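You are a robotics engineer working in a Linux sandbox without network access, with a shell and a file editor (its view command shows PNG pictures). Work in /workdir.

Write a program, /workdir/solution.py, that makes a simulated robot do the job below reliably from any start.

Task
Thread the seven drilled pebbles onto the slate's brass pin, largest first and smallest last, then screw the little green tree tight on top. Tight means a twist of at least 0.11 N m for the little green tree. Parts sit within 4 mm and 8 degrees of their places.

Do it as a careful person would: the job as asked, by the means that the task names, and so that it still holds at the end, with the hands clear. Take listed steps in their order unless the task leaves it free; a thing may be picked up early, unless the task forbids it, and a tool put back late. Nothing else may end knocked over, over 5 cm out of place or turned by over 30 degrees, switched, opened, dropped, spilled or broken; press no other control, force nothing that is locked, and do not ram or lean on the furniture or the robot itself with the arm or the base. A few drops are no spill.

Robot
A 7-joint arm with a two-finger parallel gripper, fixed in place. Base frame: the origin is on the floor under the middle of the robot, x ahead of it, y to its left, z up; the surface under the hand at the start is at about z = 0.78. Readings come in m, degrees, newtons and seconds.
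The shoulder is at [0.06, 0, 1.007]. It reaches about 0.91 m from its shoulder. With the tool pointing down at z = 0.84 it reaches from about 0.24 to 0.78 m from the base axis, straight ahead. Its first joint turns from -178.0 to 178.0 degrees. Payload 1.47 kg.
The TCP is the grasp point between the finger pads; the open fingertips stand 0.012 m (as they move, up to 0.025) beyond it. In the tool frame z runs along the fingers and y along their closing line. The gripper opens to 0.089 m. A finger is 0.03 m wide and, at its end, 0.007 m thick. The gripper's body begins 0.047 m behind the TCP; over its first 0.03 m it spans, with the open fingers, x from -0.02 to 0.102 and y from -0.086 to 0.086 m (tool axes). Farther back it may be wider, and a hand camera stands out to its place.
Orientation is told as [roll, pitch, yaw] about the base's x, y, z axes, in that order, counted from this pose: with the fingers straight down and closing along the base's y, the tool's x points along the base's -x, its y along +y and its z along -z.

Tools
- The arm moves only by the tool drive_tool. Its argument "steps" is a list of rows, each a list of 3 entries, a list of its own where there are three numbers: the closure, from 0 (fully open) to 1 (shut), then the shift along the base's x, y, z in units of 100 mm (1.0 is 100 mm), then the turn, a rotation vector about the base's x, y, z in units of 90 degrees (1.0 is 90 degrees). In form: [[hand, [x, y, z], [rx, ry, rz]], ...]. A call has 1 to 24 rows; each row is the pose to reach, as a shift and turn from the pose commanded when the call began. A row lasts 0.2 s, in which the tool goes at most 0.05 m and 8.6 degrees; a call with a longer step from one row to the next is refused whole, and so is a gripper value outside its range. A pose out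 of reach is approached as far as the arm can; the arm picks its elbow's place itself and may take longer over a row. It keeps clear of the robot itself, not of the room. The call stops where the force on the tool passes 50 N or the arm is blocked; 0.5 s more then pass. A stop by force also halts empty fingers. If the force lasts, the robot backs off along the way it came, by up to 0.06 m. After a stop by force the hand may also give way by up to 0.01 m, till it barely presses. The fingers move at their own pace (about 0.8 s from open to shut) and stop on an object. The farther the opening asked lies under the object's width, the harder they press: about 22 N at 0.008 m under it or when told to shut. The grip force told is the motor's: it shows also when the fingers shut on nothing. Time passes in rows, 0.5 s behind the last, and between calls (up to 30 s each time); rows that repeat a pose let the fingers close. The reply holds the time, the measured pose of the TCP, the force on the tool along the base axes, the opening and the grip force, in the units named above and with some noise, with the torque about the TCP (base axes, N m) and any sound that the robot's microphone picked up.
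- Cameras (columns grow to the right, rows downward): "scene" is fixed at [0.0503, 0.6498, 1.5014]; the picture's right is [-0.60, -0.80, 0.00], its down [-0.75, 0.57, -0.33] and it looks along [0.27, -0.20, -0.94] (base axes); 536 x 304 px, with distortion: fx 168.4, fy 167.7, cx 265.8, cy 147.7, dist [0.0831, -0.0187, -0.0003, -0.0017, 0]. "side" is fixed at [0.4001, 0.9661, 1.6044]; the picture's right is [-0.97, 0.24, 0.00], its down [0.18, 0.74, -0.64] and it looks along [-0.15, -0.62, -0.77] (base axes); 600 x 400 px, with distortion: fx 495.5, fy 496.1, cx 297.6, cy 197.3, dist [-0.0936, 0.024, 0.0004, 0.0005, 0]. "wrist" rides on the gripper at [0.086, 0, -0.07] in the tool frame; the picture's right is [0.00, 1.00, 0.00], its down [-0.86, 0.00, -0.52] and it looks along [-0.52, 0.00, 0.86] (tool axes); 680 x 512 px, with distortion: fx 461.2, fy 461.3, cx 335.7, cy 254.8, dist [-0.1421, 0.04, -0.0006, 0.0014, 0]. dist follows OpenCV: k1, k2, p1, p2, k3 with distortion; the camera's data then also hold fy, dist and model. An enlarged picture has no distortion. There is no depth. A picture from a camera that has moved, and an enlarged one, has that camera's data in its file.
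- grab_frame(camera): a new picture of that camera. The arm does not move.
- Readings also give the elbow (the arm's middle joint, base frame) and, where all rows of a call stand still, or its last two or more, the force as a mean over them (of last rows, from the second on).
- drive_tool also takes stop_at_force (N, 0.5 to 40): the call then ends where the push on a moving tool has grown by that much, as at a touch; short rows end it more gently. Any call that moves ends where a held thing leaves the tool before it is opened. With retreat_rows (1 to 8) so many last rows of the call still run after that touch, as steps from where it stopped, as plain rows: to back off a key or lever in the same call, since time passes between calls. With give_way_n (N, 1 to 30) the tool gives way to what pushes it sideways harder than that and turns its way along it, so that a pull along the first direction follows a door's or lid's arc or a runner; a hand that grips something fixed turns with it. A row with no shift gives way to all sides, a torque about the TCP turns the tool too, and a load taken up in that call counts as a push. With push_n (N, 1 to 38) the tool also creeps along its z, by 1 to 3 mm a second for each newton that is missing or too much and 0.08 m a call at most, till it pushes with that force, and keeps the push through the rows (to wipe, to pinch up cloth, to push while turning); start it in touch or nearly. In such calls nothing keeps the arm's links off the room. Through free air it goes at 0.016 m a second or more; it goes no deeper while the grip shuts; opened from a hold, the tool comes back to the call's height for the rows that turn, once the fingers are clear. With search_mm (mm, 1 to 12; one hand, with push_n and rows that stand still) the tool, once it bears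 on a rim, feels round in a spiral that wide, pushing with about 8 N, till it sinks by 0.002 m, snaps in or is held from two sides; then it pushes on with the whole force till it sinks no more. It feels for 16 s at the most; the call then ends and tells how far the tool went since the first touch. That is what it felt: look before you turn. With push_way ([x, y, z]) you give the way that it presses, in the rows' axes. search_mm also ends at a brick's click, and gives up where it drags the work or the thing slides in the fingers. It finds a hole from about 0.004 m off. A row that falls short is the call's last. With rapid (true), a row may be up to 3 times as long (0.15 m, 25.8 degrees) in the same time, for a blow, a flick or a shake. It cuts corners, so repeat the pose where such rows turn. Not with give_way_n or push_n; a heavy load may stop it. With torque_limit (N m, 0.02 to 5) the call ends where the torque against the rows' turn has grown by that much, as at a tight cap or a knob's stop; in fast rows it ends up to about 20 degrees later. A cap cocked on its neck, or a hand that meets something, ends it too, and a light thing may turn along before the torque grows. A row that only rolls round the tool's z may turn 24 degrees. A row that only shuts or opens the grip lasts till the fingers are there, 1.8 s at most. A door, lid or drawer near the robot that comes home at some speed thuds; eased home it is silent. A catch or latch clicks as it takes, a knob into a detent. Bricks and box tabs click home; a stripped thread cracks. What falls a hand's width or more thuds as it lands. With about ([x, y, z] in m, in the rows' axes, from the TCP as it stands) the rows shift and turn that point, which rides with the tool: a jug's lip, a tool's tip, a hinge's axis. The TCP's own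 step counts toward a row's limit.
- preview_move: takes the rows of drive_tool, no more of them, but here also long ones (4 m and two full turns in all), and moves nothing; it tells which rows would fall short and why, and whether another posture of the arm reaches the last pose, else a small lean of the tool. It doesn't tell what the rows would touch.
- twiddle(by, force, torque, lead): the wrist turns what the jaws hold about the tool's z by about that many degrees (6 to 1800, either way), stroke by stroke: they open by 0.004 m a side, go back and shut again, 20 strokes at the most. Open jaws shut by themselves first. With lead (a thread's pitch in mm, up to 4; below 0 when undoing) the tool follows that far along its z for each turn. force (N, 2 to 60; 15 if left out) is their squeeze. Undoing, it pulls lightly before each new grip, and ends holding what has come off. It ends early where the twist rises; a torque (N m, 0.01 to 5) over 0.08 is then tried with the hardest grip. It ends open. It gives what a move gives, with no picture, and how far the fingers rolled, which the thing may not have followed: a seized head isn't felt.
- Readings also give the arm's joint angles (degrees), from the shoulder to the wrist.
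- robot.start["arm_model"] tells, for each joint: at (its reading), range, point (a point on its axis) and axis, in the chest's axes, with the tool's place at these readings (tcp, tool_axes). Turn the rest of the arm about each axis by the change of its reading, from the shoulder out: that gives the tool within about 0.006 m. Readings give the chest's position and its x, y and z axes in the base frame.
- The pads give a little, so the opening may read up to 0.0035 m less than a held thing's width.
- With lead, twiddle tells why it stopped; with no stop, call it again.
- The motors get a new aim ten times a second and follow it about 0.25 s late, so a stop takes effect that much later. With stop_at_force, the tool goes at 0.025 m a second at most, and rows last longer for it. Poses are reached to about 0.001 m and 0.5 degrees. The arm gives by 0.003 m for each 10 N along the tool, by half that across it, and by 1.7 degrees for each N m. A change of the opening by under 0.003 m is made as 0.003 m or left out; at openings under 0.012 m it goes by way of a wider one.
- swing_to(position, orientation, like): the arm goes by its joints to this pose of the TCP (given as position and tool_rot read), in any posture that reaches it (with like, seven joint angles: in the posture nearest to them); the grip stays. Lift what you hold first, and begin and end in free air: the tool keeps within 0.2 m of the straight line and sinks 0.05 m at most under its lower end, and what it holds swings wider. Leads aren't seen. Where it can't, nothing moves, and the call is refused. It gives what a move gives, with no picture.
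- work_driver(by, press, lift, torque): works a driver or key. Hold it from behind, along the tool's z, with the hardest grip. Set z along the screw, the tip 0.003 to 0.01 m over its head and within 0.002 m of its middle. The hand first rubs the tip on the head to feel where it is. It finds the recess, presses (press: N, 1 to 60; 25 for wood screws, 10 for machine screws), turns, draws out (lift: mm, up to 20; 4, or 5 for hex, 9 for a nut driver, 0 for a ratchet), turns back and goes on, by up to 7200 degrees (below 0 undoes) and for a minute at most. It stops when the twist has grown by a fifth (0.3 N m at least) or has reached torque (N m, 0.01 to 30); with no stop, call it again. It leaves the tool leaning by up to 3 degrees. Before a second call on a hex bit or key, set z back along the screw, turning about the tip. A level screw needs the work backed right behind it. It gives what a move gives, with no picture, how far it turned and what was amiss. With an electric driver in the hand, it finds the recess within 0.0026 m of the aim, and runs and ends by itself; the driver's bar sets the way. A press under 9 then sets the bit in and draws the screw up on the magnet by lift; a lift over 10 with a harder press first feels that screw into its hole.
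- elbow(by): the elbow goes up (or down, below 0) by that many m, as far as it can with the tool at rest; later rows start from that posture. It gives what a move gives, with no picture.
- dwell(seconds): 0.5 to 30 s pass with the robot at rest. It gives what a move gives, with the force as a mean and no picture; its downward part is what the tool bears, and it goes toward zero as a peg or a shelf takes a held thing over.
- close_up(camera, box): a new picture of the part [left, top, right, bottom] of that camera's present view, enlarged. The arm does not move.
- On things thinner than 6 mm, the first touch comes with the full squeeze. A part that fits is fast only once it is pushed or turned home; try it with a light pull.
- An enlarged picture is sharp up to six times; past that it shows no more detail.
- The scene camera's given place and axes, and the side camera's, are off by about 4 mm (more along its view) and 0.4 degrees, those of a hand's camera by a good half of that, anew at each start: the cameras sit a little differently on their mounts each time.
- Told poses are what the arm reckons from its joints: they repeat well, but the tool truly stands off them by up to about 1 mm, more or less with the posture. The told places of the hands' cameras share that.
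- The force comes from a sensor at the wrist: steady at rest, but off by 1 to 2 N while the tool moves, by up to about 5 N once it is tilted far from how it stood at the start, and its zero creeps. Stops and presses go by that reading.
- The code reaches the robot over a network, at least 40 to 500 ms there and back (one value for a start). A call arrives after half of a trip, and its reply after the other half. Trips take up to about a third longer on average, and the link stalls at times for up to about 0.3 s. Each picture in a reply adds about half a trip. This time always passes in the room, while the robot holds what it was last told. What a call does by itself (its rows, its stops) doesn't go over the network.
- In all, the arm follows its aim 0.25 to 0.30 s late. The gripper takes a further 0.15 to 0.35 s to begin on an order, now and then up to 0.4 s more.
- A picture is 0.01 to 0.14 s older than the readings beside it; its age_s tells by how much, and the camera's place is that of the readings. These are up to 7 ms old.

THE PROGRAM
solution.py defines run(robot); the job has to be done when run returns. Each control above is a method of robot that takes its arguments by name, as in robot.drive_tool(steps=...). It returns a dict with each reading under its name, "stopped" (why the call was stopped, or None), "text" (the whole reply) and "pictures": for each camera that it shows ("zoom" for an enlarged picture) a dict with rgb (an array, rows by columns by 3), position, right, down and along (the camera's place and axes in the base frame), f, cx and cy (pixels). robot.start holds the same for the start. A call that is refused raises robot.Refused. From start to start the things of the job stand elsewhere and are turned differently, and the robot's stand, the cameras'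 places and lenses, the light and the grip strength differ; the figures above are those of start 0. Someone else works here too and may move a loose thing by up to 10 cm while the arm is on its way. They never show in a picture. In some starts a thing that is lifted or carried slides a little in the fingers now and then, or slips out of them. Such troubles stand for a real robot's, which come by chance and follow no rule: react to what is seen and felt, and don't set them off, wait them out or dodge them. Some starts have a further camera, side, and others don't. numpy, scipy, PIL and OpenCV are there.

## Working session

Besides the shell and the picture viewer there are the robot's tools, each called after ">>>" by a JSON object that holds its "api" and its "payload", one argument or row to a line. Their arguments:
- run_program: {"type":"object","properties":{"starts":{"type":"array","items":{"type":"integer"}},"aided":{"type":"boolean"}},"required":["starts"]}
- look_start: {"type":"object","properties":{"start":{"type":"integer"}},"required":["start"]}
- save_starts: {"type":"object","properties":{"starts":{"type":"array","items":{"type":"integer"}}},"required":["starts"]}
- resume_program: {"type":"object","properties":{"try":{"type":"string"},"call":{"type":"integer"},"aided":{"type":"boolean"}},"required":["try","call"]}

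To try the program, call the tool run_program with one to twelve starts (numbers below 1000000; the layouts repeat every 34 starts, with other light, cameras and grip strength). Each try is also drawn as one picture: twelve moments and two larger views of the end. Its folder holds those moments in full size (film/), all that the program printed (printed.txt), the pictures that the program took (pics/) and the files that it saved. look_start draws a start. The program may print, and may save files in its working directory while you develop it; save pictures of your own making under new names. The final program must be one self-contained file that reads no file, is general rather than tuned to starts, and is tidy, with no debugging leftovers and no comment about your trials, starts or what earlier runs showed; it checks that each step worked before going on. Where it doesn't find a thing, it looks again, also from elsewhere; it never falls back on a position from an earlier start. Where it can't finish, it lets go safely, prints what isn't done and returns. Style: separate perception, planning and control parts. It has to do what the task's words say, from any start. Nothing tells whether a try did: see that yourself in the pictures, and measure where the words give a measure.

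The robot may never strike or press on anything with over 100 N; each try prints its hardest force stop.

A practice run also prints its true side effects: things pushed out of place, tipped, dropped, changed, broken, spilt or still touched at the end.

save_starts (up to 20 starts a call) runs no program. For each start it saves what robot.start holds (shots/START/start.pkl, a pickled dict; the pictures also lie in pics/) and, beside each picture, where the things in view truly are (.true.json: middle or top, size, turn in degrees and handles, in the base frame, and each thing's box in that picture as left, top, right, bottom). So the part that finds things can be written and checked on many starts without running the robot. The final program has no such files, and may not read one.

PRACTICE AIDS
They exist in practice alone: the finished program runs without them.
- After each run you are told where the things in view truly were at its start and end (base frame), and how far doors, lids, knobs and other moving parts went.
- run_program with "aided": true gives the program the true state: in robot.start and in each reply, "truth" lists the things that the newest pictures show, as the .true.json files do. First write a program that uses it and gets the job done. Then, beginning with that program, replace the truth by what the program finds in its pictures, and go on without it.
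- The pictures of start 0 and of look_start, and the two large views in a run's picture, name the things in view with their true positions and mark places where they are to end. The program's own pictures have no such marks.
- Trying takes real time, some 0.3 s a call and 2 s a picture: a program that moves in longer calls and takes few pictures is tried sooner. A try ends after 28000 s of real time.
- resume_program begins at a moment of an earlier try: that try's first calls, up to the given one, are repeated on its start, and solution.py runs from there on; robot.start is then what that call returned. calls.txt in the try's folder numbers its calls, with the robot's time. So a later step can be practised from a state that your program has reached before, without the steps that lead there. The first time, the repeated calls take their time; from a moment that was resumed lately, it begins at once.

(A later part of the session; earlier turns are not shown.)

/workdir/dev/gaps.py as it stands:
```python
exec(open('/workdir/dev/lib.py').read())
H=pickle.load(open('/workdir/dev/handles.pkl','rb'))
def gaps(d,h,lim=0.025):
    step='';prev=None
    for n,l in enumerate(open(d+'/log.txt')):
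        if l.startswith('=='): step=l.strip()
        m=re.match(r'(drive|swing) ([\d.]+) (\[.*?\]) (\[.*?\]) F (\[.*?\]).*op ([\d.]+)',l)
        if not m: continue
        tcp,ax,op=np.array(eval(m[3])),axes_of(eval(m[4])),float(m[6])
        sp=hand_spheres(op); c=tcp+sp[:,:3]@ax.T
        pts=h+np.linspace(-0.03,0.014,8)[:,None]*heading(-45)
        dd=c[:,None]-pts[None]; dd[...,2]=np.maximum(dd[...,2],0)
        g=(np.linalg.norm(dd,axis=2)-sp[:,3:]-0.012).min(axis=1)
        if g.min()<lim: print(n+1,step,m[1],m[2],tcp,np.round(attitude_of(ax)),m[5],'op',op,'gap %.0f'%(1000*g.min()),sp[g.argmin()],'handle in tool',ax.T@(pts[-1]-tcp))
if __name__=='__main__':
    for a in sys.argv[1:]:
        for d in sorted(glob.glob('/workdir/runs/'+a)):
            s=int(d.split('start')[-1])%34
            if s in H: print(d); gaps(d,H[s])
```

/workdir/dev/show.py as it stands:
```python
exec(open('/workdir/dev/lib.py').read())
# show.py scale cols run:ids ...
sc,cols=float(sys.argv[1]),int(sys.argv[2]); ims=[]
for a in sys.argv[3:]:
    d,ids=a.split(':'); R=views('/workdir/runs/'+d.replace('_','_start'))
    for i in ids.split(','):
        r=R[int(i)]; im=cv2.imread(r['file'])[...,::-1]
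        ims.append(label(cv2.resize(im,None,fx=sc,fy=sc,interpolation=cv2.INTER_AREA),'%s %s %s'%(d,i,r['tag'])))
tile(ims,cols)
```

>>> {"api": "run_program", "payload": {
  "starts": [4,32,9],
  "aided": true
}}

```text
start 4: the program ran to its end; ended at 524 s after 228 calls; force stops 0; side effects: none; picture: runs/029_start4/film.png
truly, at the start (base frame, m): slate cairn base middle [0.369, 0.453, 0.857], turned -45.0 degrees; grey drilled pebble middle [0.354, 0.292, 0.789], turned -91.0 degrees; red drilled pebble middle [0.254, 0.579, 0.789], turned -134.0 degrees; white drilled pebble middle [0.175, 0.452, 0.789], turned 134.0 degrees; green drilled pebble middle [0.575, 0.259, 0.788], turned -65.0 degrees; black drilled pebble middle [0.465, 0.36, 0.788], turned 162.0 degrees; yellow drilled pebble middle [0.508, 0.409, 0.788], turned 118.0 degrees; blue drilled pebble middle [0.258, 0.695, 0.788], turned 53.0 degrees; little green tree middle [0.464, 0.565, 0.799], turned -129.0 degrees
truly, at the end (base frame, m): slate cairn base middle [0.369, 0.453, 0.857], turned -45.0 degrees; grey drilled pebble middle [0.354, 0.291, 0.789], turned -91.0 degrees; red drilled pebble middle [0.254, 0.579, 0.789], turned -134.0 degrees; white drilled pebble middle [0.175, 0.452, 0.789], turned 134.0 degrees; green drilled pebble middle [0.575, 0.259, 0.788], turned -65.0 degrees; black drilled pebble middle [0.465, 0.36, 0.788], turned 162.0 degrees; yellow drilled pebble middle [0.508, 0.409, 0.788], turned 118.0 degrees; blue drilled pebble middle [0.258, 0.695, 0.788], turned 53.0 degrees; little green tree middle [0.479, 0.276, 0.798], turned 76.0 degrees; coiler crank middle [0.454, 0.613, 0.899], turned to 0.0 degrees (shut 0.0,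 open 360.0); tree pendant in its resin mould middle [0.707, 0.361, 0.786], turned -45.0 degrees; pliers middle [0.699, 0.462, 0.788], turned 45.0 degrees
truly, parts that move: coiler crank turns from 0 (shut) to 360 (open) degrees: 0 at the start, 0 to 0 on the way, 0 at the end; start key of the curing cabinet slides from 0 (shut) to 2 (open) mm: -0 at the start, -0 to -0 on the way, -0 at the end; coiler reel turns from 0 (shut) to 360 (open) degrees: 0 at the start, 0 to 0 on the way, 0 at the end; turntable switch slides from 0 (shut) to 16 (open) mm: 0 at the start, 0 to 0 on the way, 0 at the end; bead scale tare button slides from 0 (shut) to 2 (open) mm: -0 at the start, -0 to -0 on the way, -0 at the end
Done: the pebbles are on the pin and the tree is tight.

start 32: the program crashed; ended at 380 s after 350 calls; force stops 0; side effects: cairn tree on the floor; picture: runs/029_start32/film.png
truly, at the start (base frame, m): slate cairn base middle [0.253, 0.486, 0.857], turned -48.0 degrees; grey drilled pebble middle [0.208, 0.345, 0.789], turned -135.0 degrees; red drilled pebble middle [0.163, 0.578, 0.789], turned 76.0 degrees; white drilled pebble middle [-0.047, 0.631, 0.789], turned -60.0 degrees; green drilled pebble middle [0.447, 0.348, 0.788], turned -11.0 degrees; black drilled pebble middle [0.411, 0.425, 0.788], turned 78.0 degrees; yellow drilled pebble middle [0.122, 0.388, 0.788], turned 159.0 degrees; blue drilled pebble middle [0.099, 0.668, 0.788], turned 27.0 degrees; little green tree middle [0.298, 0.587, 0.799], turned 146.0 degrees; coiler crank middle [0.348, 0.649, 0.899], turned to 0.0 degrees (shut 0.0, open 360.0); bead dish middle [0.495, 0.637, 0.806], turned -45.0 degrees; pliers middle [0.593, 0.498, 0.788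], turned 45.0 degrees; tree pendant in its resin mould middle [0.601, 0.396, 0.786], turned -45.0 degrees; coiler reel middle [0.337, 0.762, 0.82], turned to 0.0 degrees (shut 0.0, open 360.0); twisted copper offcut middle [0.447, 0.737, 0.781], turned -45.0 degrees
truly, at the end (base frame, m): slate cairn base middle [0.253, 0.486, 0.857], turned -48.0 degrees; grey drilled pebble middle [0.208, 0.345, 0.789], turned -135.0 degrees; red drilled pebble middle [0.163, 0.578, 0.789], turned 76.0 degrees; white drilled pebble middle [-0.047, 0.631, 0.789], turned -60.0 degrees; green drilled pebble middle [0.447, 0.348, 0.788], turned -11.0 degrees; black drilled pebble middle [0.411, 0.425, 0.788], turned 78.0 degrees; yellow drilled pebble middle [0.122, 0.388, 0.788], turned 159.0 degrees; blue drilled pebble middle [0.099, 0.668, 0.788], turned 27.0 degrees; little green tree middle [-0.233, 0.317, 0.019], turned -81.0 degrees; trailing bead plant middle [0.848, 0.146, 0.837], turned -45.0 degrees; lacy copper tree middle [0.806, 0.256, 0.846], turned -45.0 degrees
truly, parts that move: coiler crank turns from 0 (shut) to 360 (open) degrees: 0 at the start, 0 to 0 on the way, 0 at the end; coiler reel turns from 0 (shut) to 360 (open) degrees: 0 at the start, 0 to 0 on the way, 0 at the end; turntable switch slides from 0 (shut) to 16 (open) mm: 0 at the start, 0 to 0 on the way, 0 at the end; start key of the curing cabinet slides from 0 (shut) to 2 (open) mm: -0 at the start, -0 to -0 on the way, -0 at the end; curing cabinet door turns from 0 (shut) to 100 (open) degrees: 0 at the start, 0 to 0 on the way, 0 at the end; bead scale tare button slides from 0 (shut) to 2 (open) mm: -0 at the start, -0 to -0 on the way, -0 at the end
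Traceback (most recent call last):
  File "solution.py", line 1727, in run
    job.do()
    ~~~~~~^^
  File "solution.py", line 1790, in do
    self.persist(fetch); dbg('!! FETCHED'); self.free_hand()
    ~~~~~~~~~~~~^^^^^^^
  File "solution.py", line 1278, in persist
    return step(*arguments)
  File "solution.py", line 1785, in fetch
    def fetch(): self.take(TREE)
                 ~~~~~~~~~^^^^^^
  File "solution.py", line 1449, in take
    thing = self.locate(name)
  File "solution.py", line 1433, in locate
    for place in self.leads(name):
                 ~~~~~~~~~~^^^^^^
  File "solution.py", line 1426, in leads
    for view in self.views_round(scene.last_seen.get(name, scene.pin)):
                ~~~~~~~~~~~~~~~~^^^^^^^^^^^^^^^^^^^^^^^^^^^^^^^^^^^^^^
  File "solution.py", line 1406, in views_round
    yield from self.overviews(lambda: self.kinematics.radial(point))
  File "solution.py", line 1349, in overviews
    if self.aim_camera(at_height(self.kinematics.shoulder, 1.2) + radius * heading(column)):
       ~~~~~~~~~~~~~~~^^^^^^^^^^^^^^^^^^^^^^^^^^^^^^^^^^^^^^^^^^^^^^^^^^^^^^^^^^^^^^^^^^^^^
  File "solution.py", line 1328, in aim_camera
    self.travel(pose, posture)
    ~~~~~~~~~~~^^^^^^^^^^^^^^^
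  File "solution.py", line 1303, in travel
    if all(self.swing_through(self.planner.hub(point)) for point in hubs) and self.swing_through(posture, pose):
       ~~~^^^^^^^^^^^^^^^^^^^^^^^^^^^^^^^^^^^^^^^^^^^^^^^^^^^^^^^^^^^^^^^
  File "solution.py", line 1303, in <genexpr>
    if all(self.swing_through(self.planner.hub(point)) for point in hubs) and self.swing_through(posture, pose):
                              ~~~~~~~~~~~~~~~~^^^^^^^
  File "solution.py", line 1069, in hub
    return self.kinematics.postures(tcp, radial, 15)[0]
           ~~~~~~~~~~~~~~~~~~~~~~~~~~~~~~~~~~~~~~~~~^^^
IndexError: list index out of range

start 9: the program ran to its end; ended at 781 s after 451 calls; force stops 0; side effects: cairn tree on the floor; picture: runs/029_start9/film.png
truly, at the start (base frame, m): slate cairn base middle [0.45, 0.572, 0.857], turned -145.0 degrees; grey drilled pebble middle [0.376, 0.309, 0.789], turned -89.0 degrees; red drilled pebble middle [0.269, 0.588, 0.789], turned -87.0 degrees; white drilled pebble middle [0.187, 0.664, 0.789], turned -5.0 degrees; green drilled pebble middle [0.52, 0.388, 0.788], turned -41.0 degrees; black drilled pebble middle [0.651, 0.381, 0.788], turned -63.0 degrees; yellow drilled pebble middle [0.23, 0.446, 0.788], turned -152.0 degrees; blue drilled pebble middle [0.192, 0.49, 0.788], turned 29.0 degrees; little green tree middle [0.307, 0.419, 0.799], turned 90.0 degrees; coiler crank middle [0.454, 0.684, 0.899], turned to 0.0 degrees (shut 0.0, open 360.0)
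truly, at the end (base frame, m): slate cairn base middle [0.45, 0.572, 0.857], turned -145.0 degrees; grey drilled pebble middle [0.376, 0.309, 0.789], turned -89.0 degrees; red drilled pebble middle [0.269, 0.588, 0.789], turned -87.0 degrees; white drilled pebble middle [0.187, 0.664, 0.789], turned -5.0 degrees; green drilled pebble middle [0.52, 0.388, 0.788], turned -41.0 degrees; black drilled pebble middle [0.651, 0.381, 0.788], turned -63.0 degrees; yellow drilled pebble middle [0.23, 0.446, 0.788], turned -152.0 degrees; blue drilled pebble middle [0.192, 0.49, 0.788], turned 29.0 degrees; little green tree middle [-0.532, 0.633, 0.019], turned -26.0 degrees
truly, parts that move: coiler crank turns from 0 (shut) to 360 (open) degrees: 0 at the start, 0 to 0 on the way, 0 at the end; coiler reel turns from 0 (shut) to 360 (open) degrees: 0 at the start, 0 to 0 on the way, 0 at the end; turntable switch slides from 0 (shut) to 16 (open) mm: 0 at the start, 0 to 0 on the way, 0 at the end; start key of the curing cabinet slides from 0 (shut) to 2 (open) mm: -0 at the start, -0 to -0 on the way, -0 at the end; bead scale tare button slides from 0 (shut) to 2 (open) mm: -0 at the start, -0 to -0 on the way, -0 at the end
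Not done, as the tree one is nowhere to be seen. Not on the pin: grey, red, white, green, black, yellow, blue, tree. The tree is not screwed tight.
```

```bash
cd /workdir; for d in runs/029_start*; do echo $d; grep -E '^(!!|   seen tree|   grasp)' $d/log.txt | grep -v refused | cut -c1-190; done; python3 dev/gaps.py '029_start*' | cut -c1-170
```

```text
runs/029_start32
   seen tree [0.2974 0.5898 0.7982] yaw -34 score 1.00 err [-0.6  2.8] yaw -0 tilt 80 z 0.799
   seen tree [0.2956 0.5874 0.7982] yaw -34 score 0.93 err [-2.4  0.4] yaw 0 tilt 80 z 0.799
   grasp [0.2651 0.6015 0.8099] aside 108 lean -30 width 0.0274 [ 83.  28.  -2.  81. -31.  70. -88.]
!! trouble: it has to be taken anew at a handier place
   seen tree [0.0478 0.4783 0.7982] yaw -77 score 0.91 err [-1.2  0.3] yaw 13 tilt 80 z 0.799
   grasp [0.0446 0.4921 0.808 ] aside -169 lean -10 width 0.0254 [ 91.  -4.  -0. 120.   3.  54. 167.]
   seen tree [0.0479 0.4785 0.7982] yaw -77 score 0.93 err [-1.1  0.5] yaw 13 tilt 80 z 0.799
   seen tree [0.0402 0.5222 0.7982] yaw 55 score 0.85 err [-2.8 -1.8] yaw 63 tilt 80 z 0.799
   seen tree [0.0409 0.5227 0.7982] yaw 55 score 0.78 err [-2.1 -1.3] yaw 63 tilt 80 z 0.799
!! misplace failed the arm found no way
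!! no route
runs/029_start4
   seen tree [0.461  0.5631 0.7982] yaw 56 score 0.53 err [-3.  -1.9] yaw 5 tilt 80 z 0.799
   seen tree [0.4657 0.5685 0.7982] yaw 51 score 0.93 err [1.7 3.5] yaw 0 tilt 80 z 0.799
   seen tree [0.4631 0.5631 0.7982] yaw 52 score 0.86 err [-0.9 -1.9] yaw 1 tilt 80 z 0.799
!! drag Stray(place=array([0.4631, 0.5631, 0.7982]), edge=None, stroke=0.045) Pose(tcp=array([0.4495, 0.5631, 0.8337]), az=0, lean=60) [ 0.0225 -0.039   0.    ]
!! trouble: it lies awkwardly
   seen tree [0.4899 0.5227 0.7982] yaw 24 score 1.00 err [-1.1 -1.3] yaw 70 tilt 80 z 0.799
   seen tree [0.4901 0.5222 0.7982] yaw 24 score 0.86 err [-0.9 -1.8] yaw 70 tilt 80 z 0.799
   grasp [0.4646 0.511  0.808 ] aside -28 lean 10 width 0.0254 [53. 29. -0. 76. -5. 66. 31.]
!! trouble: it has to be taken anew at a handier place
   seen tree [0.4919 0.2704 0.7982] yaw -7 score 0.98 err [-1.1  0.4] yaw 51 tilt 80 z 0.799
   seen tree [0.4924 0.2707 0.7982] yaw -8 score 0.85 err [-0.6  0.7] yaw 50 tilt 80 z 0.799
   grasp [0.4783 0.2727 0.808 ] aside -41 lean -10 width 0.0254 [30. 11.  0. 98.  6. 79. 37.]
   seen tree [0.4925 0.271  0.7982] yaw -8 score 0.91 err [-0.5  1. ] yaw 50 tilt 80 z 0.799
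   seen tree [0.4768 0.277  0.7982] yaw -6 score 0.89 err [-2.2 -0. ] yaw 59 tilt 81 z 0.798
   seen tree [0.478  0.2767 0.7982] yaw -6 score 0.79 err [-1.  -0.3] yaw 59 tilt 81 z 0.798
!! misplace failed high <= 0
   seen tree [0.2704 0.3376 0.7982] yaw -80 score 0.94 err [0.4 1.6] yaw 59 tilt 81 z 0.798
   grasp [0.268  0.3516 0.808 ] aside -140 lean -10 width 0.0254 [ 56. -18.   0. 134.   8.  58. 132.]
   seen tree [0.271  0.3371 0.7982] yaw -80 score 0.94 err [1.  1.1] yaw 59 tilt 81 z 0.798
!! FETCHED
   seen tree [0.4823 0.2751 0.7982] yaw -6 score 0.98 err [ 3.3 -0.9] yaw 60 tilt 81 z 0.798
   seen tree [0.4789 0.2759 0.7982] yaw -7 score 0.77 err [-0.1 -0.1] yaw 59 tilt 81 z 0.798
   seen tree [0.4787 0.276  0.7982] yaw -6 score 0.94 err [-0.3  0. ] yaw 60 tilt 81 z 0.798
!! misplace failed high <= 0
   seen tree [0.4777 0.2761 0.7982] yaw -7 score 0.94 err [-1.3  1.1] yaw 59 tilt 81 z 0.798
   seen tree [0.4779 0.2756 0.7982] yaw -7 score 0.80 err [-1.1  0.6] yaw 59 tilt 81 z 0.798
   grasp [0.4638 0.2772 0.808 ] aside -41 lean -10 width 0.0254 [ 31.   9.   0. 101.   6.  78.  36.]
   seen tree [0.4782 0.276  0.7982] yaw -7 score 0.92 err [-0.8  1. ] yaw 59 tilt 81 z 0.798
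!! FETCHED
   seen tree [0.4776 0.2763 0.7982] yaw -6 score 0.93 err [-1.4  0.3] yaw 59 tilt 81 z 0.798
   seen tree [0.4779 0.2755 0.7982] yaw -6 score 0.79 err [-1.1 -0.5] yaw 59 tilt 81 z 0.798
!! misplace failed high <= 0
   seen tree [0.2706 0.3386 0.7982] yaw -80 score 0.94 err [0.6 1.6] yaw 58 tilt 81 z 0.798
   grasp [0.2681 0.3526 0.808 ] aside -139 lean -10 width 0.0254 [ 56. -18.   0. 133.   8.  58. 132.]
   seen tree [0.2711 0.338  0.7982] yaw -79 score 0.92 err [1.1 1. ] yaw 59 tilt 81 z 0.798
!! FETCHED
   seen tree [0.4825 0.2749 0.7982] yaw -6 score 0.98 err [ 3.5 -1.1] yaw 60 tilt 81 z 0.798
   seen tree [0.4787 0.276  0.7982] yaw -6 score 0.75 err [-0.3  0. ] yaw 60 tilt 81 z 0.798
   seen tree [0.4789 0.276  0.7982] yaw -6 score 0.93 err [-0.1  0. ] yaw 60 tilt 81 z 0.798
!! MISPLACED tree rim ([0.324, 0.37, 0.798], 81, 'from pin 0.094') view 39
   seen tree [0.3233 0.3687 0.7982] yaw 13 score 1.00 err [-0.7 -1.3] yaw -84 tilt 81 z 0.798
   grasp [0.3095 0.3655 0.808 ] aside -42 lean -10 width 0.0254 [ 52.   0.   0. 112.   6.  76.  37.]
   seen tree [0.3236 0.3693 0.7982] yaw 14 score 0.95 err [-0.4 -0.7] yaw -83 tilt 81 z 0.798
!! FETCHED
runs/029_start9
   seen tree [0.3034 0.4215 0.7982] yaw -89 score 1.00 err [-3.6  2.5] yaw 1 tilt 80 z 0.799
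   seen tree [0.3066 0.4199 0.7982] yaw -89 score 0.94 err [-0.4  0.9] yaw 1 tilt 80 z 0.799
   grasp [0.3064 0.4341 0.808 ] aside -150 lean -10 width 0.0254 [ 58.  -1.   0. 117.   6.  56. 144.]
   seen tree [0.3071 0.4193 0.7982] yaw -89 score 0.99 err [0.1 0.3] yaw 1 tilt 80 z 0.799
   seen tree [0.3643 0.4444 0.7982] yaw 17 score 0.99 err [-2.7 -0.6] yaw -0 tilt 80 z 0.799
   seen tree [0.3659 0.4443 0.7982] yaw 16 score 0.75 err [-1.1 -0.7] yaw -1 tilt 80 z 0.799
!! MISPLACED tree down None view 18
!! drag Stray(place=array([0.4168, 0.435 , 0.813 ]), edge=None, stroke=0.085) Pose(tcp=array([0.4168, 0.435 , 0.8329]), az=60, lean=0) [-0.085  0.     0.   ]
!! trouble: it lies awkwardly
!! drag Stray(place=array([0.4171, 0.4348, 0.813 ]), edge=None, stroke=0.085) Pose(tcp=array([0.4171, 0.4348, 0.8329]), az=30, lean=0) [-0.0736  0.0425  0.    ]
!! trouble: it lies awkwardly
!! drag Stray(place=array([0.4171, 0.4352, 0.813 ]), edge=None, stroke=0.085) Pose(tcp=array([0.4171, 0.4352, 0.8329]), az=60, lean=0) [-0.0736 -0.0425  0.    ]
!! trouble: it lies awkwardly
!! drag Stray(place=array([0.4168, 0.4353, 0.813 ]), edge=None, stroke=0.085) Pose(tcp=array([0.4168, 0.4353, 0.8329]), az=60, lean=0) [-0.085  0.     0.   ]
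!! trouble: it lies awkwardly
!! drag Stray(place=array([0.417 , 0.4347, 0.813 ]), edge=None, stroke=0.085) Pose(tcp=array([0.417 , 0.4347, 0.8329]), az=30, lean=0) [-0.0736  0.0425  0.    ]
!! trouble: it lies awkwardly
   seen tree [0.3537 0.4691 0.7982] yaw -28 score 0.95 err [-1.3  0.1] yaw 87 tilt 80 z 0.799
   seen tree [0.3543 0.4688 0.7982] yaw -28 score 0.83 err [-0.7 -0.2] yaw 87 tilt 80 z 0.799
   grasp [0.3418 0.4756 0.808 ] aside -88 lean -10 width 0.0254 [55. 16.  0. 93. 10. 72. 80.]
   seen tree [0.3543 0.4685 0.7982] yaw -28 score 0.86 err [-0.7 -0.5] yaw 87 tilt 80 z 0.799
!! FETCHED
   seen tree [0.3662 0.444  0.7982] yaw 17 score 0.89 err [-0.8 -2. ] yaw 87 tilt 81 z 0.798
   seen tree [0.3665 0.4445 0.7982] yaw 17 score 0.73 err [-0.5 -1.5] yaw 87 tilt 81 z 0.798
   seen tree [0.367  0.4444 0.7982] yaw 17 score 0.96 err [-0.  -1.6] yaw 87 tilt 81 z 0.798
!! MISPLACED tree up ([0.404, 0.448, 0.799], 80, 'from pin 0.134') view 35
   seen tree [0.4051 0.4472 0.7982] yaw 142 score 0.85 err [ 1.1 -0.8] yaw 88 tilt 80 z 0.799
   seen tree [0.4056 0.4469 0.7982] yaw 141 score 0.95 err [ 1.6 -1.1] yaw 87 tilt 80 z 0.799
   grasp [0.4167 0.438  0.808 ] aside 90 lean -10 width 0.0254 [ 55.  18.  -0.  90. -10.  72. -83.]
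   seen tree [0.4051 0.4474 0.7982] yaw 142 score 0.96 err [ 1.1 -0.6] yaw 88 tilt 80 z 0.799
!! FETCHED
   seen tree [0.3513 0.4556 0.7982] yaw 95 score 0.96 err [ 0.3 -1.4] yaw 87 tilt 81 z 0.798
   seen tree [0.3519 0.4556 0.7982] yaw 95 score 0.95 err [ 0.9 -1.4] yaw 87 tilt 81 z 0.798
!! MISPLACED tree down ([0.32, 0.451, 0.815], 180, 'from pin 0.179') view 41
!! drag Stray(place=array([0.3236, 0.4505, 0.813 ]), edge=None, stroke=0.085) Pose(tcp=array([0.3236, 0.4505, 0.8329]), az=30, lean=0) [0.085 0.    0.   ]
!! trouble: it lies awkwardly
!! drag Stray(place=array([0.3226, 0.4503, 0.813 ]), edge=None, stroke=0.085) Pose(tcp=array([0.3226, 0.4503, 0.8329]), az=60, lean=0) [ 0.0736 -0.0425  0.    ]
!! trouble: it lies awkwardly
!! drag Stray(place=array([0.3232, 0.4509, 0.813 ]), edge=None, stroke=0.085) Pose(tcp=array([0.3232, 0.4509, 0.8329]), az=60, lean=0) [-0.0425 -0.0736  0.    ]
!! trouble: it lies awkwardly
   seen tree [0.3064 0.4228 0.7982] yaw 61 score 1.00 err [-0.6 -2.2] yaw -74 tilt 135 z 0.816
   seen tree [0.3072 0.4241 0.7982] yaw 61 score 0.88 err [ 0.2 -0.9] yaw -74 tilt 135 z 0.816
   grasp [0.3003 0.4116 0.808 ] aside 1 lean -10 width 0.0254 [ 60.   9.  -0. 101.  -0.  80.  -1.]
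!! trouble: it isn't where it was
   seen tree [0.3071 0.4237 0.7982] yaw 61 score 0.89 err [ 0.1 -1.3] yaw -74 tilt 135 z 0.816
   grasp [0.302  0.4144 0.8094] aside 1 lean -20 width 0.0254 [60. 18. -0. 88. -0. 94. -1.]
!! trouble: it isn't where it was
   seen tree [0.3072 0.4239 0.7982] yaw 61 score 0.88 err [ 0.2 -1.1] yaw -74 tilt 135 z 0.816
   grasp [0.299  0.4092 0.8058] aside 1 lean 0 width 0.0254 [ 60.   0.  -0. 113.  -0.  67.  -1.]
!! trouble: it isn't where it was
   seen tree [0.3071 0.4237 0.7982] yaw 61 score 0.89 err [ 0.1 -1.3] yaw -74 tilt 135 z 0.816
!! drag Stray(place=array([0.3071, 0.4237, 0.7982]), edge=None, stroke=0.045) Pose(tcp=array([0.3071, 0.4237, 0.8329]), az=60, lean=0) [-0.    -0.045  0.   ]
!! trouble: it lies awkwardly
!! no route
/workdir/runs/029_start32
/workdir/runs/029_start4
89 == fetch drive 64.5 [0.45  0.563 0.899] [-0. 60.] [-0.6, -0.4, 0.2] op 0.0 gap 5 [ 0.011 -0.004  0.02   0.005] handle in tool [ 0.025 -0.025  0.02 ]
90 == fetch drive 70.2 [0.449 0.564 0.852] [-0. 60.] [-0.7, -0.3, 0.2] op 0.0 gap 5 [ 0.011 -0.004  0.02   0.005] handle in tool [ 0.066 -0.024 -0.003]
91 == fetch drive 73.9 [0.449 0.563 0.827] [-0. 60.] [-0.5, -0.1, 0.7] op 0.0 gap 5 [ 0.011 -0.004  0.02   0.005] handle in tool [ 0.088 -0.025 -0.015]
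/workdir/runs/029_start9
```

```bash
cd /workdir; n=$(grep -n 'misplace failed' runs/029_start32/log.txt | head -1| cut -d: -f1); grep -n 'SOUND\|left the tool' runs/029_start32/log.txt runs/029_start9/log.txt | cut -c1-230; grep -v '^!! refused' runs/029_start32/log.txt | sed -n '135,190p' | cut -c1-190
```

```text
runs/029_start32/log.txt:302:drive 262.0 [0.0365, 0.5084, 0.8084] [0.1, -35.1, -127.2] F [1.0, 0.3, 1.6] M [0.08, 0.04, -0.05] op 0.0416 q [82, 42, 3, 83, 16, 85, 26]    SOUND thud
runs/029_start9/log.txt:311:drive 378.8 [0.4088, 0.4451, 0.9873] [-0.4, 70.0, 140.9] F [-0.2, 0.3, 0.4] M [0.03, 0.05, -0.01] op 0.0888 q [78, 36, -4, 84, -59, 98, 126]    SOUND thud
runs/029_start9/log.txt:515:drive 637.8 [0.3068, 0.3787, 0.8384] [0.3, -0.1, -120.2] F [-0.2, -0.2, 0.5] M [0.03, -0.02, 0.02] op 0.0 q [54, 8, 3, 131, -1, 42, -2] {'push_n': 3, 'push_way': [0, 0, -1]}   SOUND thud
!! trouble: it has to be taken anew at a handier place
== fetch
drive 122.4 [0.265, 0.6015, 0.9919] [0.0, -30.0, -0.5] F [-0.7, 0.1, -0.7] M [0.0, -0.06, 0.0] op 0.028 q [81, 28, 0, 80, -32, 70, -88]    
   cheapest 0.25
   route 1
swing 124.4 [0.036, 0.5086, 0.9919] [-0.1, -30.0, -47.2] F [0.2, 0.2, 0.5] M [0.08, 0.1, -0.02] op 0.028 q [98, 29, 4, 73, -17, 103, -31] [101.  29.  -1.  73. -16. 103. -32.]   
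drive 129.9 [0.037, 0.5091, 0.8732] [-0.1, -30.0, -47.2] F [0.3, 0.6, 0.5] M [0.04, 0.11, -0.03] op 0.0276 q [98, 33, 2, 86, -17, 87, -27] {'stop_at_force': 5}   
drive 133.3 [0.0364, 0.5091, 0.8147] [-0.2, -30.2, -47.2] F [0.1, 0.1, 0.5] M [0.09, 0.09, -0.01] op 0.028 q [97, 38, 3, 89, -18, 80, -25] {'stop_at_force': 5} stopped in row 14: the force o
drive 135.0 [0.0363, 0.5091, 0.8146] [-0.2, -30.2, -47.2] F [0.2, 0.3, 1.0] M [0.01, 0.07, -0.03] op 0.0441 q [97, 38, 3, 89, -18, 80, -25]    
drive 137.1 [0.0366, 0.509, 0.9926] [-0.2, -30.2, -47.2] F [0.1, 0.4, 1.3] M [0.0, 0.08, -0.02] op 0.0441 q [97, 30, 5, 73, -18, 104, -31]    
drive 139.2 [0.0367, 0.5089, 0.9922] [-0.2, -30.2, -47.2] F [0.1, 0.2, 1.2] M [0.03, 0.07, -0.02] op 0.0886 q [97, 30, 5, 73, -18, 104, -31]    
   route 1
swing 141.3 [0.2821, 0.5531, 1.095] [-0.1, 31.3, -111.8] F [-1.1, -0.3, -2.2] M [0.2, -0.2, -0.06] op 0.0886 q [74, 0, -6, 108, 0, 41, 0] [ 68.   0.  -0. 108.   0.  41.  -0.]   
view 15 views_round 141.3 drift [ 0.1 -0.3 -0.4]
   seen red [0.1614 0.5779 0.797 ] yaw 75 score 0.41 err [-1.6 -0.1] yaw -1 tilt 0 z 0.789
   strays []
   route 1
swing 143.5 [0.3149, 0.635, 1.0948] [-0.1, 30.9, -111.7] F [-1.2, -0.2, -1.8] M [0.16, -0.2, -0.08] op 0.0886 q [68, 18, 0, 85, 0, 46, 0] [68. 18. -0. 85.  0. 46. -0.]   
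view 16 overviews 143.5 drift [ 0.1  0.2 -0.9]
   strays []
   route 1
swing 146.3 [0.2251, 0.4114, 1.0953] [0.0, 31.2, -111.7] F [-0.9, -0.1, -1.9] M [0.15, -0.15, -0.06] op 0.0886 q [66, -30, 2, 136, 2, 43, -2] [ 68. -30.  -0. 136.   0.  43.  -0.]   
view 17 overviews 146.3 drift [-0.4 -0.5  0. ]
   seen grey [0.2069 0.3443 0.798 ] yaw 45 score 0.54 err [-1.1 -0.7] yaw 0 tilt 0 z 0.789
   strays [([0.429, 0.356], None, True), ([0.066, 0.462], None, True)]
   route 1
swing 149.2 [0.4029, 0.3309, 0.9958] [-0.3, 31.2, -136.1] F [-1.1, -0.3, -1.3] M [0.1, -0.21, -0.04] op 0.0886 q [45, -18, -1, 143, 0, 24, 0] [ 44. -18.  -0. 143.   0.  23.  -0.]   
view 18 locate 149.2 drift [ 0.1 -0.2  0.8]
   seen green [0.4469 0.3483 0.796 ] yaw 168 score 0.55 err [-0.1  0.3] yaw -1 tilt 0 z 0.788
   strays [([0.439, 0.349], None, True)]
   route 1
swing 152.1 [0.0663, 0.4259, 0.9949] [0.2, 31.0, -90.8] F [-0.9, -0.3, -2.2] M [0.21, -0.1, -0.06] op 0.0886 q [88, -29, 2, 152, 1, 26, -1] [ 89. -29.  -0. 152.   0.  26.  -0.]   
view 19 locate 152.1 drift [ 0.6 -0.  -0.2]
   seen tree [0.0478 0.4783 0.7982] yaw -77 score 0.91 err [-1.2  0.3] yaw 13 tilt 80 z 0.799
   cheapest 1.86
   grasp [0.0446 0.4921 0.808 ] aside -169 lean -10 width 0.0254 [ 91.  -4.  -0. 120.   3.  54. 167.]
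   route 1
swing 156.8 [0.0454, 0.4923, 0.9903] [-0.1, -9.9, 102.9] F [-0.3, -0.1, -0.4] M [0.01, -0.03, -0.01] op 0.0886 q [83, -4, 8, 120, 3, 54, 166] [ 91.  -4.  -0. 120.   3.  54. 167.]   
drive 159.4 [0.0454, 0.4922, 0.9903] [-0.1, -9.9, 102.9] F [-0.3, -0.1, -0.4] M [0.03, -0.04, -0.01] op 0.0416 q [83, -4, 8, 120, 3, 54, 166]    
drive 165.2 [0.0444, 0.492, 0.8682] [-0.1, -9.9, 102.9] F [-0.2, -0.2, -0.7] M [0.04, -0.03, 0.0] op 0.0416 q [82, 6, 9, 130, 2, 34, 167] {'stop_at_force': 4}   
view 20 grip 165.2 drift [-0.4 -0.7 -0.3]
   seen tree [0.0479 0.4785 0.7982] yaw -77 score 0.93 err [-1.1  0.5] yaw 13 tilt 80 z 0.799
drive 166.7 [0.0447, 0.4923, 0.8582] [-0.1, -9.9, 102.9] F [-0.4, -0.1, -0.6] M [0.03, -0.05, 0.0] op 0.0416 q [88, 7, 3, 131, 3, 32, 166]    
drive 169.8 [0.0448, 0.4926, 0.8076] [-0.1, -9.9, 102.9] F [-0.2, 0.0, -0.5] M [0.02, -0.03, 0.0] op 0.0416 q [88, 14, 4, 132, 3, 24, 166] {'stop_at_force': 4}   
drive 172.1 [0.0447, 0.4926, 0.8077] [-0.1, -9.9, 102.9] F [-0.3, 0.2, -0.6] M [0.02, -0.04, -0.01] op 0.0252 q [88, 14, 4, 132, 3, 24, 166]    
drive 174.4 [0.0446, 0.4926, 0.991] [-0.1, -9.9, 102.9] F [-0.4, -0.3, -1.3] M [0.08, -0.05, -0.01] op 0.0252 q [86, -4, 5, 120, 3, 54, 167]    
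   cheapest 0.36
   route 1
swing 177.8 [0.0365, 0.5087, 0.9901] [0.0, -10.2, -127.4] F [0.4, 0.3, -0.2] M [-0.04, 0.06, 0.0] op 0.0252 q [85, 13, 5, 95, 5, 80, 36] [90. 13.  0. 95.  6. 79. 36.]   
drive 183.4 [0.0367, 0.5087, 0.871] [0.0, -10.2, -127.5] F [0.2, 0.1, -0.3] M [-0.01, 0.02, -0.01] op 0.0252 q [87, 19, 3, 107, 6, 62, 35] {'stop_at_force': 5}   
drive 186.8 [0.0366, 0.5091, 0.8077] [0.0, -10.2, -127.4] F [0.4, -0.7, 1.4] M [-0.04, 0.07, 0.0] op 0.0252 q [87, 25, 4, 110, 6, 53, 34] {'stop_at_force': 5}   
drive 188.5 [0.0365, 0.5089, 0.8066] [0.0, -10.2, -127.4] F [0.3, 0.1, 0.7] M [0.01, 0.03, -0.01] op 0.0413 q [87, 25, 4, 110, 6, 53, 34]    
drive 190.8 [0.0368, 0.5086, 0.9909] [0.0, -10.2, -127.5] F [0.2, 0.0, 0.3] M [0.0, 0.03, -0.01] op 0.0413 q [85, 13, 6, 95, 5, 80, 37]    
drive 192.9 [0.0368, 0.5086, 0.9906] [0.0, -10.2, -127.4] F [0.1, 0.0, 0.3] M [0.01, 0.02, -0.01] op 0.0889 q [85, 13, 6, 95, 5, 80, 37]    
   route 1
swing 194.6 [0.0492, 0.4416, 1.0948] [-0.1, 31.3, -88.5] F [-1.1, -0.5, -2.3] M [0.24, -0.13, -0.09] op 0.0886 q [92, -30, -1, 136, 0, 43, 0] [ 91. -30.  -0. 136.   0.  43.  -0.]   
```

```bash
cd /workdir; grep -A9 '!! drag' runs/029_start9/log.txt | grep -E 'drag|push_n|stop_at_force.: 2|SOUND' | cut -c1-200; python3 dev/show.py 0.6 3 029_9:43,45,49,50,55,56
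```

```text
!! drag Stray(place=array([0.4168, 0.435 , 0.813 ]), edge=None, stroke=0.085) Pose(tcp=array([0.4168, 0.435 , 0.8329]), az=60, lean=0) [-0.085  0.     0.   ]
drive 161.0 [0.4166, 0.435, 0.8745] [-0.1, -0.1, -120.1] F [-0.1, 0.0, 1.3] M [-0.02, 0.01, 0.0] op 0.0 q [49, 23, 2, 102, -1, 55, -9] {'stop_at_force': 2} stopped in row 14: the force on the tool cha
drive 166.6 [0.3462, 0.4354, 0.862] [-0.1, -0.1, -120.1] F [0.1, 0.1, 0.2] M [-0.01, 0.02, 0.01] op 0.0 q [53, 17, 4, 114, -1, 50, -2] {'push_n': 3, 'push_way': [0, 0, -1]}   
drive 168.5 [0.3314, 0.4344, 0.8545] [-0.1, -0.1, -120.1] F [-0.1, 0.1, 0.3] M [-0.02, 0.0, 0.01] op 0.0 q [54, 16, 5, 116, -2, 48, -1] {'push_n': 3, 'push_way': [0, 0, -1]}   
!! drag Stray(place=array([0.4171, 0.4348, 0.813 ]), edge=None, stroke=0.085) Pose(tcp=array([0.4171, 0.4348, 0.8329]), az=30, lean=0) [-0.0736  0.0425  0.    ]
drive 191.4 [0.4172, 0.435, 0.8744] [-0.1, 0.2, -150.0] F [0.1, 0.5, 0.1] M [-0.08, 0.02, 0.0] op 0.0 q [50, 23, 1, 103, 0, 54, 21] {'stop_at_force': 2} stopped in row 14: the force on the tool change
drive 196.9 [0.3566, 0.4699, 0.8646] [0.0, 0.0, -150.1] F [0.1, 0.0, 0.1] M [-0.02, 0.03, 0.01] op 0.0 q [55, 22, 3, 105, -2, 53, 29] {'push_n': 3, 'push_way': [0, 0, -1]}   
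drive 198.8 [0.3428, 0.477, 0.8571] [0.0, 0.0, -150.1] F [-0.3, 0.3, 0.0] M [-0.04, -0.03, 0.01] op 0.0 q [56, 23, 4, 106, -2, 52, 31] {'push_n': 3, 'push_way': [0, 0, -1]}   
!! drag Stray(place=array([0.4171, 0.4352, 0.813 ]), edge=None, stroke=0.085) Pose(tcp=array([0.4171, 0.4352, 0.8329]), az=60, lean=0) [-0.0736 -0.0425  0.    ]
drive 221.9 [0.4174, 0.4351, 0.8745] [0.0, 0.1, -120.1] F [0.4, 0.2, 0.2] M [-0.04, 0.07, 0.01] op 0.0 q [50, 23, 1, 102, 0, 54, -9] {'stop_at_force': 2} stopped in row 14: the force on the tool chang
drive 227.4 [0.3556, 0.3999, 0.865] [0.0, 0.1, -120.1] F [-0.2, 0.1, 0.2] M [-0.01, -0.01, 0.0] op 0.0 q [52, 12, 2, 120, 0, 48, -6] {'push_n': 3, 'push_way': [0, 0, -1]}   
drive 229.3 [0.3427, 0.3929, 0.8574] [0.0, 0.1, -120.1] F [-0.1, -0.1, 0.1] M [0.01, 0.0, -0.01] op 0.0 q [52, 11, 2, 123, -1, 46, -5] {'push_n': 3, 'push_way': [0, 0, -1]}   
!! drag Stray(place=array([0.4168, 0.4353, 0.813 ]), edge=None, stroke=0.085) Pose(tcp=array([0.4168, 0.4353, 0.8329]), az=60, lean=0) [-0.085  0.     0.   ]
drive 252.3 [0.417, 0.4354, 0.8744] [0.1, -0.1, -119.8] F [-0.1, 0.0, 0.6] M [0.02, 0.03, 0.0] op 0.0 q [50, 23, 0, 102, 0, 55, -9] {'stop_at_force': 2} stopped in row 14: the force on the tool change
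drive 257.8 [0.3465, 0.4356, 0.8645] [0.1, -0.1, -119.8] F [0.1, 0.1, -0.2] M [0.0, 0.02, 0.0] op 0.0 q [54, 16, 3, 114, -1, 50, -3] {'push_n': 3, 'push_way': [0, 0, -1]}   
drive 259.8 [0.3315, 0.4356, 0.8562] [0.1, -0.1, -119.8] F [-0.2, 0.0, 0.1] M [0.0, -0.02, 0.0] op 0.0 q [55, 16, 3, 116, -1, 48, -1] {'push_n': 3, 'push_way': [0, 0, -1]}   
!! drag Stray(place=array([0.417 , 0.4347, 0.813 ]), edge=None, stroke=0.085) Pose(tcp=array([0.417 , 0.4347, 0.8329]), az=30, lean=0) [-0.0736  0.0425  0.    ]
drive 282.5 [0.4169, 0.4349, 0.8744] [0.0, -0.2, -149.9] F [0.1, 0.0, 0.5] M [0.0, 0.03, 0.0] op 0.0 q [48, 23, 3, 102, -1, 55, 22] {'stop_at_force': 2} stopped in row 14: the force on the tool change
drive 288.0 [0.3562, 0.4703, 0.8669] [0.0, -0.2, -149.9] F [0.2, 0.0, -0.1] M [-0.01, 0.04, 0.0] op 0.0 q [53, 22, 5, 104, -2, 53, 29] {'push_n': 3, 'push_way': [0, 0, -1]}   
drive 290.0 [0.3432, 0.477, 0.8591] [0.0, -0.1, -149.9] F [0.0, 0.3, -0.4] M [-0.03, 0.03, -0.01] op 0.0 q [54, 23, 6, 105, -3, 52, 31] {'push_n': 3, 'push_way': [0, 0, -1]}   
!! drag Stray(place=array([0.3236, 0.4505, 0.813 ]), edge=None, stroke=0.085) Pose(tcp=array([0.3236, 0.4505, 0.8329]), az=30, lean=0) [0.085 0.    0.   ]
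drive 488.7 [0.3235, 0.4508, 0.8744] [0.1, 0.0, -150.0] F [-0.3, -0.2, 0.9] M [0.03, -0.03, 0.01] op 0.0 q [58, 16, 2, 113, -1, 52, 30] {'stop_at_force': 2} stopped in row 14: the force on the tool ch
drive 494.3 [0.3936, 0.4507, 0.8669] [0.1, 0.0, -150.1] F [0.0, 0.0, 0.8] M [-0.01, 0.01, 0.01] op 0.0 q [53, 23, 1, 103, 0, 53, 24] {'push_n': 3, 'push_way': [0, 0, -1]}   
drive 496.2 [0.4088, 0.4504, 0.8621] [0.1, 0.0, -150.1] F [-0.1, -0.2, 0.4] M [0.03, 0.01, 0.01] op 0.0 q [52, 25, 0, 101, 0, 54, 23] {'push_n': 3, 'push_way': [0, 0, -1]}   
!! drag Stray(place=array([0.3226, 0.4503, 0.813 ]), edge=None, stroke=0.085) Pose(tcp=array([0.3226, 0.4503, 0.8329]), az=60, lean=0) [ 0.0736 -0.0425  0.    ]
drive 519.0 [0.3223, 0.4507, 0.8743] [0.0, 0.1, -120.0] F [-0.3, -0.2, 0.5] M [0.02, -0.03, 0.0] op 0.0 q [57, 16, 3, 113, -1, 51, 1] {'stop_at_force': 2} stopped in row 14: the force on the tool chan
drive 524.6 [0.3836, 0.4152, 0.8619] [0.0, 0.1, -120.1] F [0.0, 0.1, 0.3] M [-0.01, 0.01, 0.01] op 0.0 q [51, 18, 1, 113, 0, 50, -8] {'push_n': 3, 'push_way': [0, 0, -1]}   
drive 526.5 [0.3961, 0.408, 0.8557] [0.0, 0.1, -120.1] F [-0.1, 0.0, 0.3] M [-0.02, 0.01, 0.02] op 0.0 q [50, 18, 1, 112, 0, 49, -9] {'push_n': 3, 'push_way': [0, 0, -1]}   
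!! drag Stray(place=array([0.3232, 0.4509, 0.813 ]), edge=None, stroke=0.085) Pose(tcp=array([0.3232, 0.4509, 0.8329]), az=60, lean=0) [-0.0425 -0.0736  0.    ]
drive 550.0 [0.3236, 0.4511, 0.8744] [-0.1, -0.2, -120.0] F [0.0, -0.1, 0.5] M [0.02, 0.01, 0.01] op 0.0 q [59, 16, 1, 112, 0, 52, 0] {'stop_at_force': 2} stopped in row 14: the force on the tool chan
drive 555.5 [0.2879, 0.39, 0.8713] [-0.1, 0.0, -120.0] F [0.0, 0.0, 0.6] M [0.0, 0.01, 0.01] op 0.0 q [58, 4, 1, 129, 0, 47, 0] {'push_n': 3, 'push_way': [0, 0, -1]}   
drive 557.5 [0.2808, 0.3774, 0.8653] [-0.1, 0.0, -120.0] F [0.0, -0.3, 0.5] M [0.05, 0.01, 0.0] op 0.0 q [58, 2, 1, 133, 0, 45, 0] {'push_n': 3, 'push_way': [0, 0, -1]}   
!! drag Stray(place=array([0.3071, 0.4237, 0.7982]), edge=None, stroke=0.045) Pose(tcp=array([0.3071, 0.4237, 0.8329]), az=60, lean=0) [-0.    -0.045  0.   ]
drive 632.5 [0.3067, 0.4233, 0.8501] [0.3, -0.1, -120.2] F [0.0, -0.2, 0.4] M [0.04, 0.01, 0.02] op 0.0 q [56, 13, 4, 122, -2, 46, 1] {'stop_at_force': 2}   
drive 633.8 [0.3071, 0.4239, 0.849] [0.3, -0.1, -120.2] F [0.1, -0.4, 0.9] M [0.08, 0.04, 0.01] op 0.0 q [56, 13, 4, 122, -2, 46, 1] {'stop_at_force': 2} stopped in row 3: the force on the tool change
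drive 637.8 [0.3068, 0.3787, 0.8384] [0.3, -0.1, -120.2] F [-0.2, -0.2, 0.5] M [0.03, -0.02, 0.02] op 0.0 q [54, 8, 3, 131, -1, 42, -2] {'push_n': 3, 'push_way': [0, 0, -1]}   SOUND thud
```

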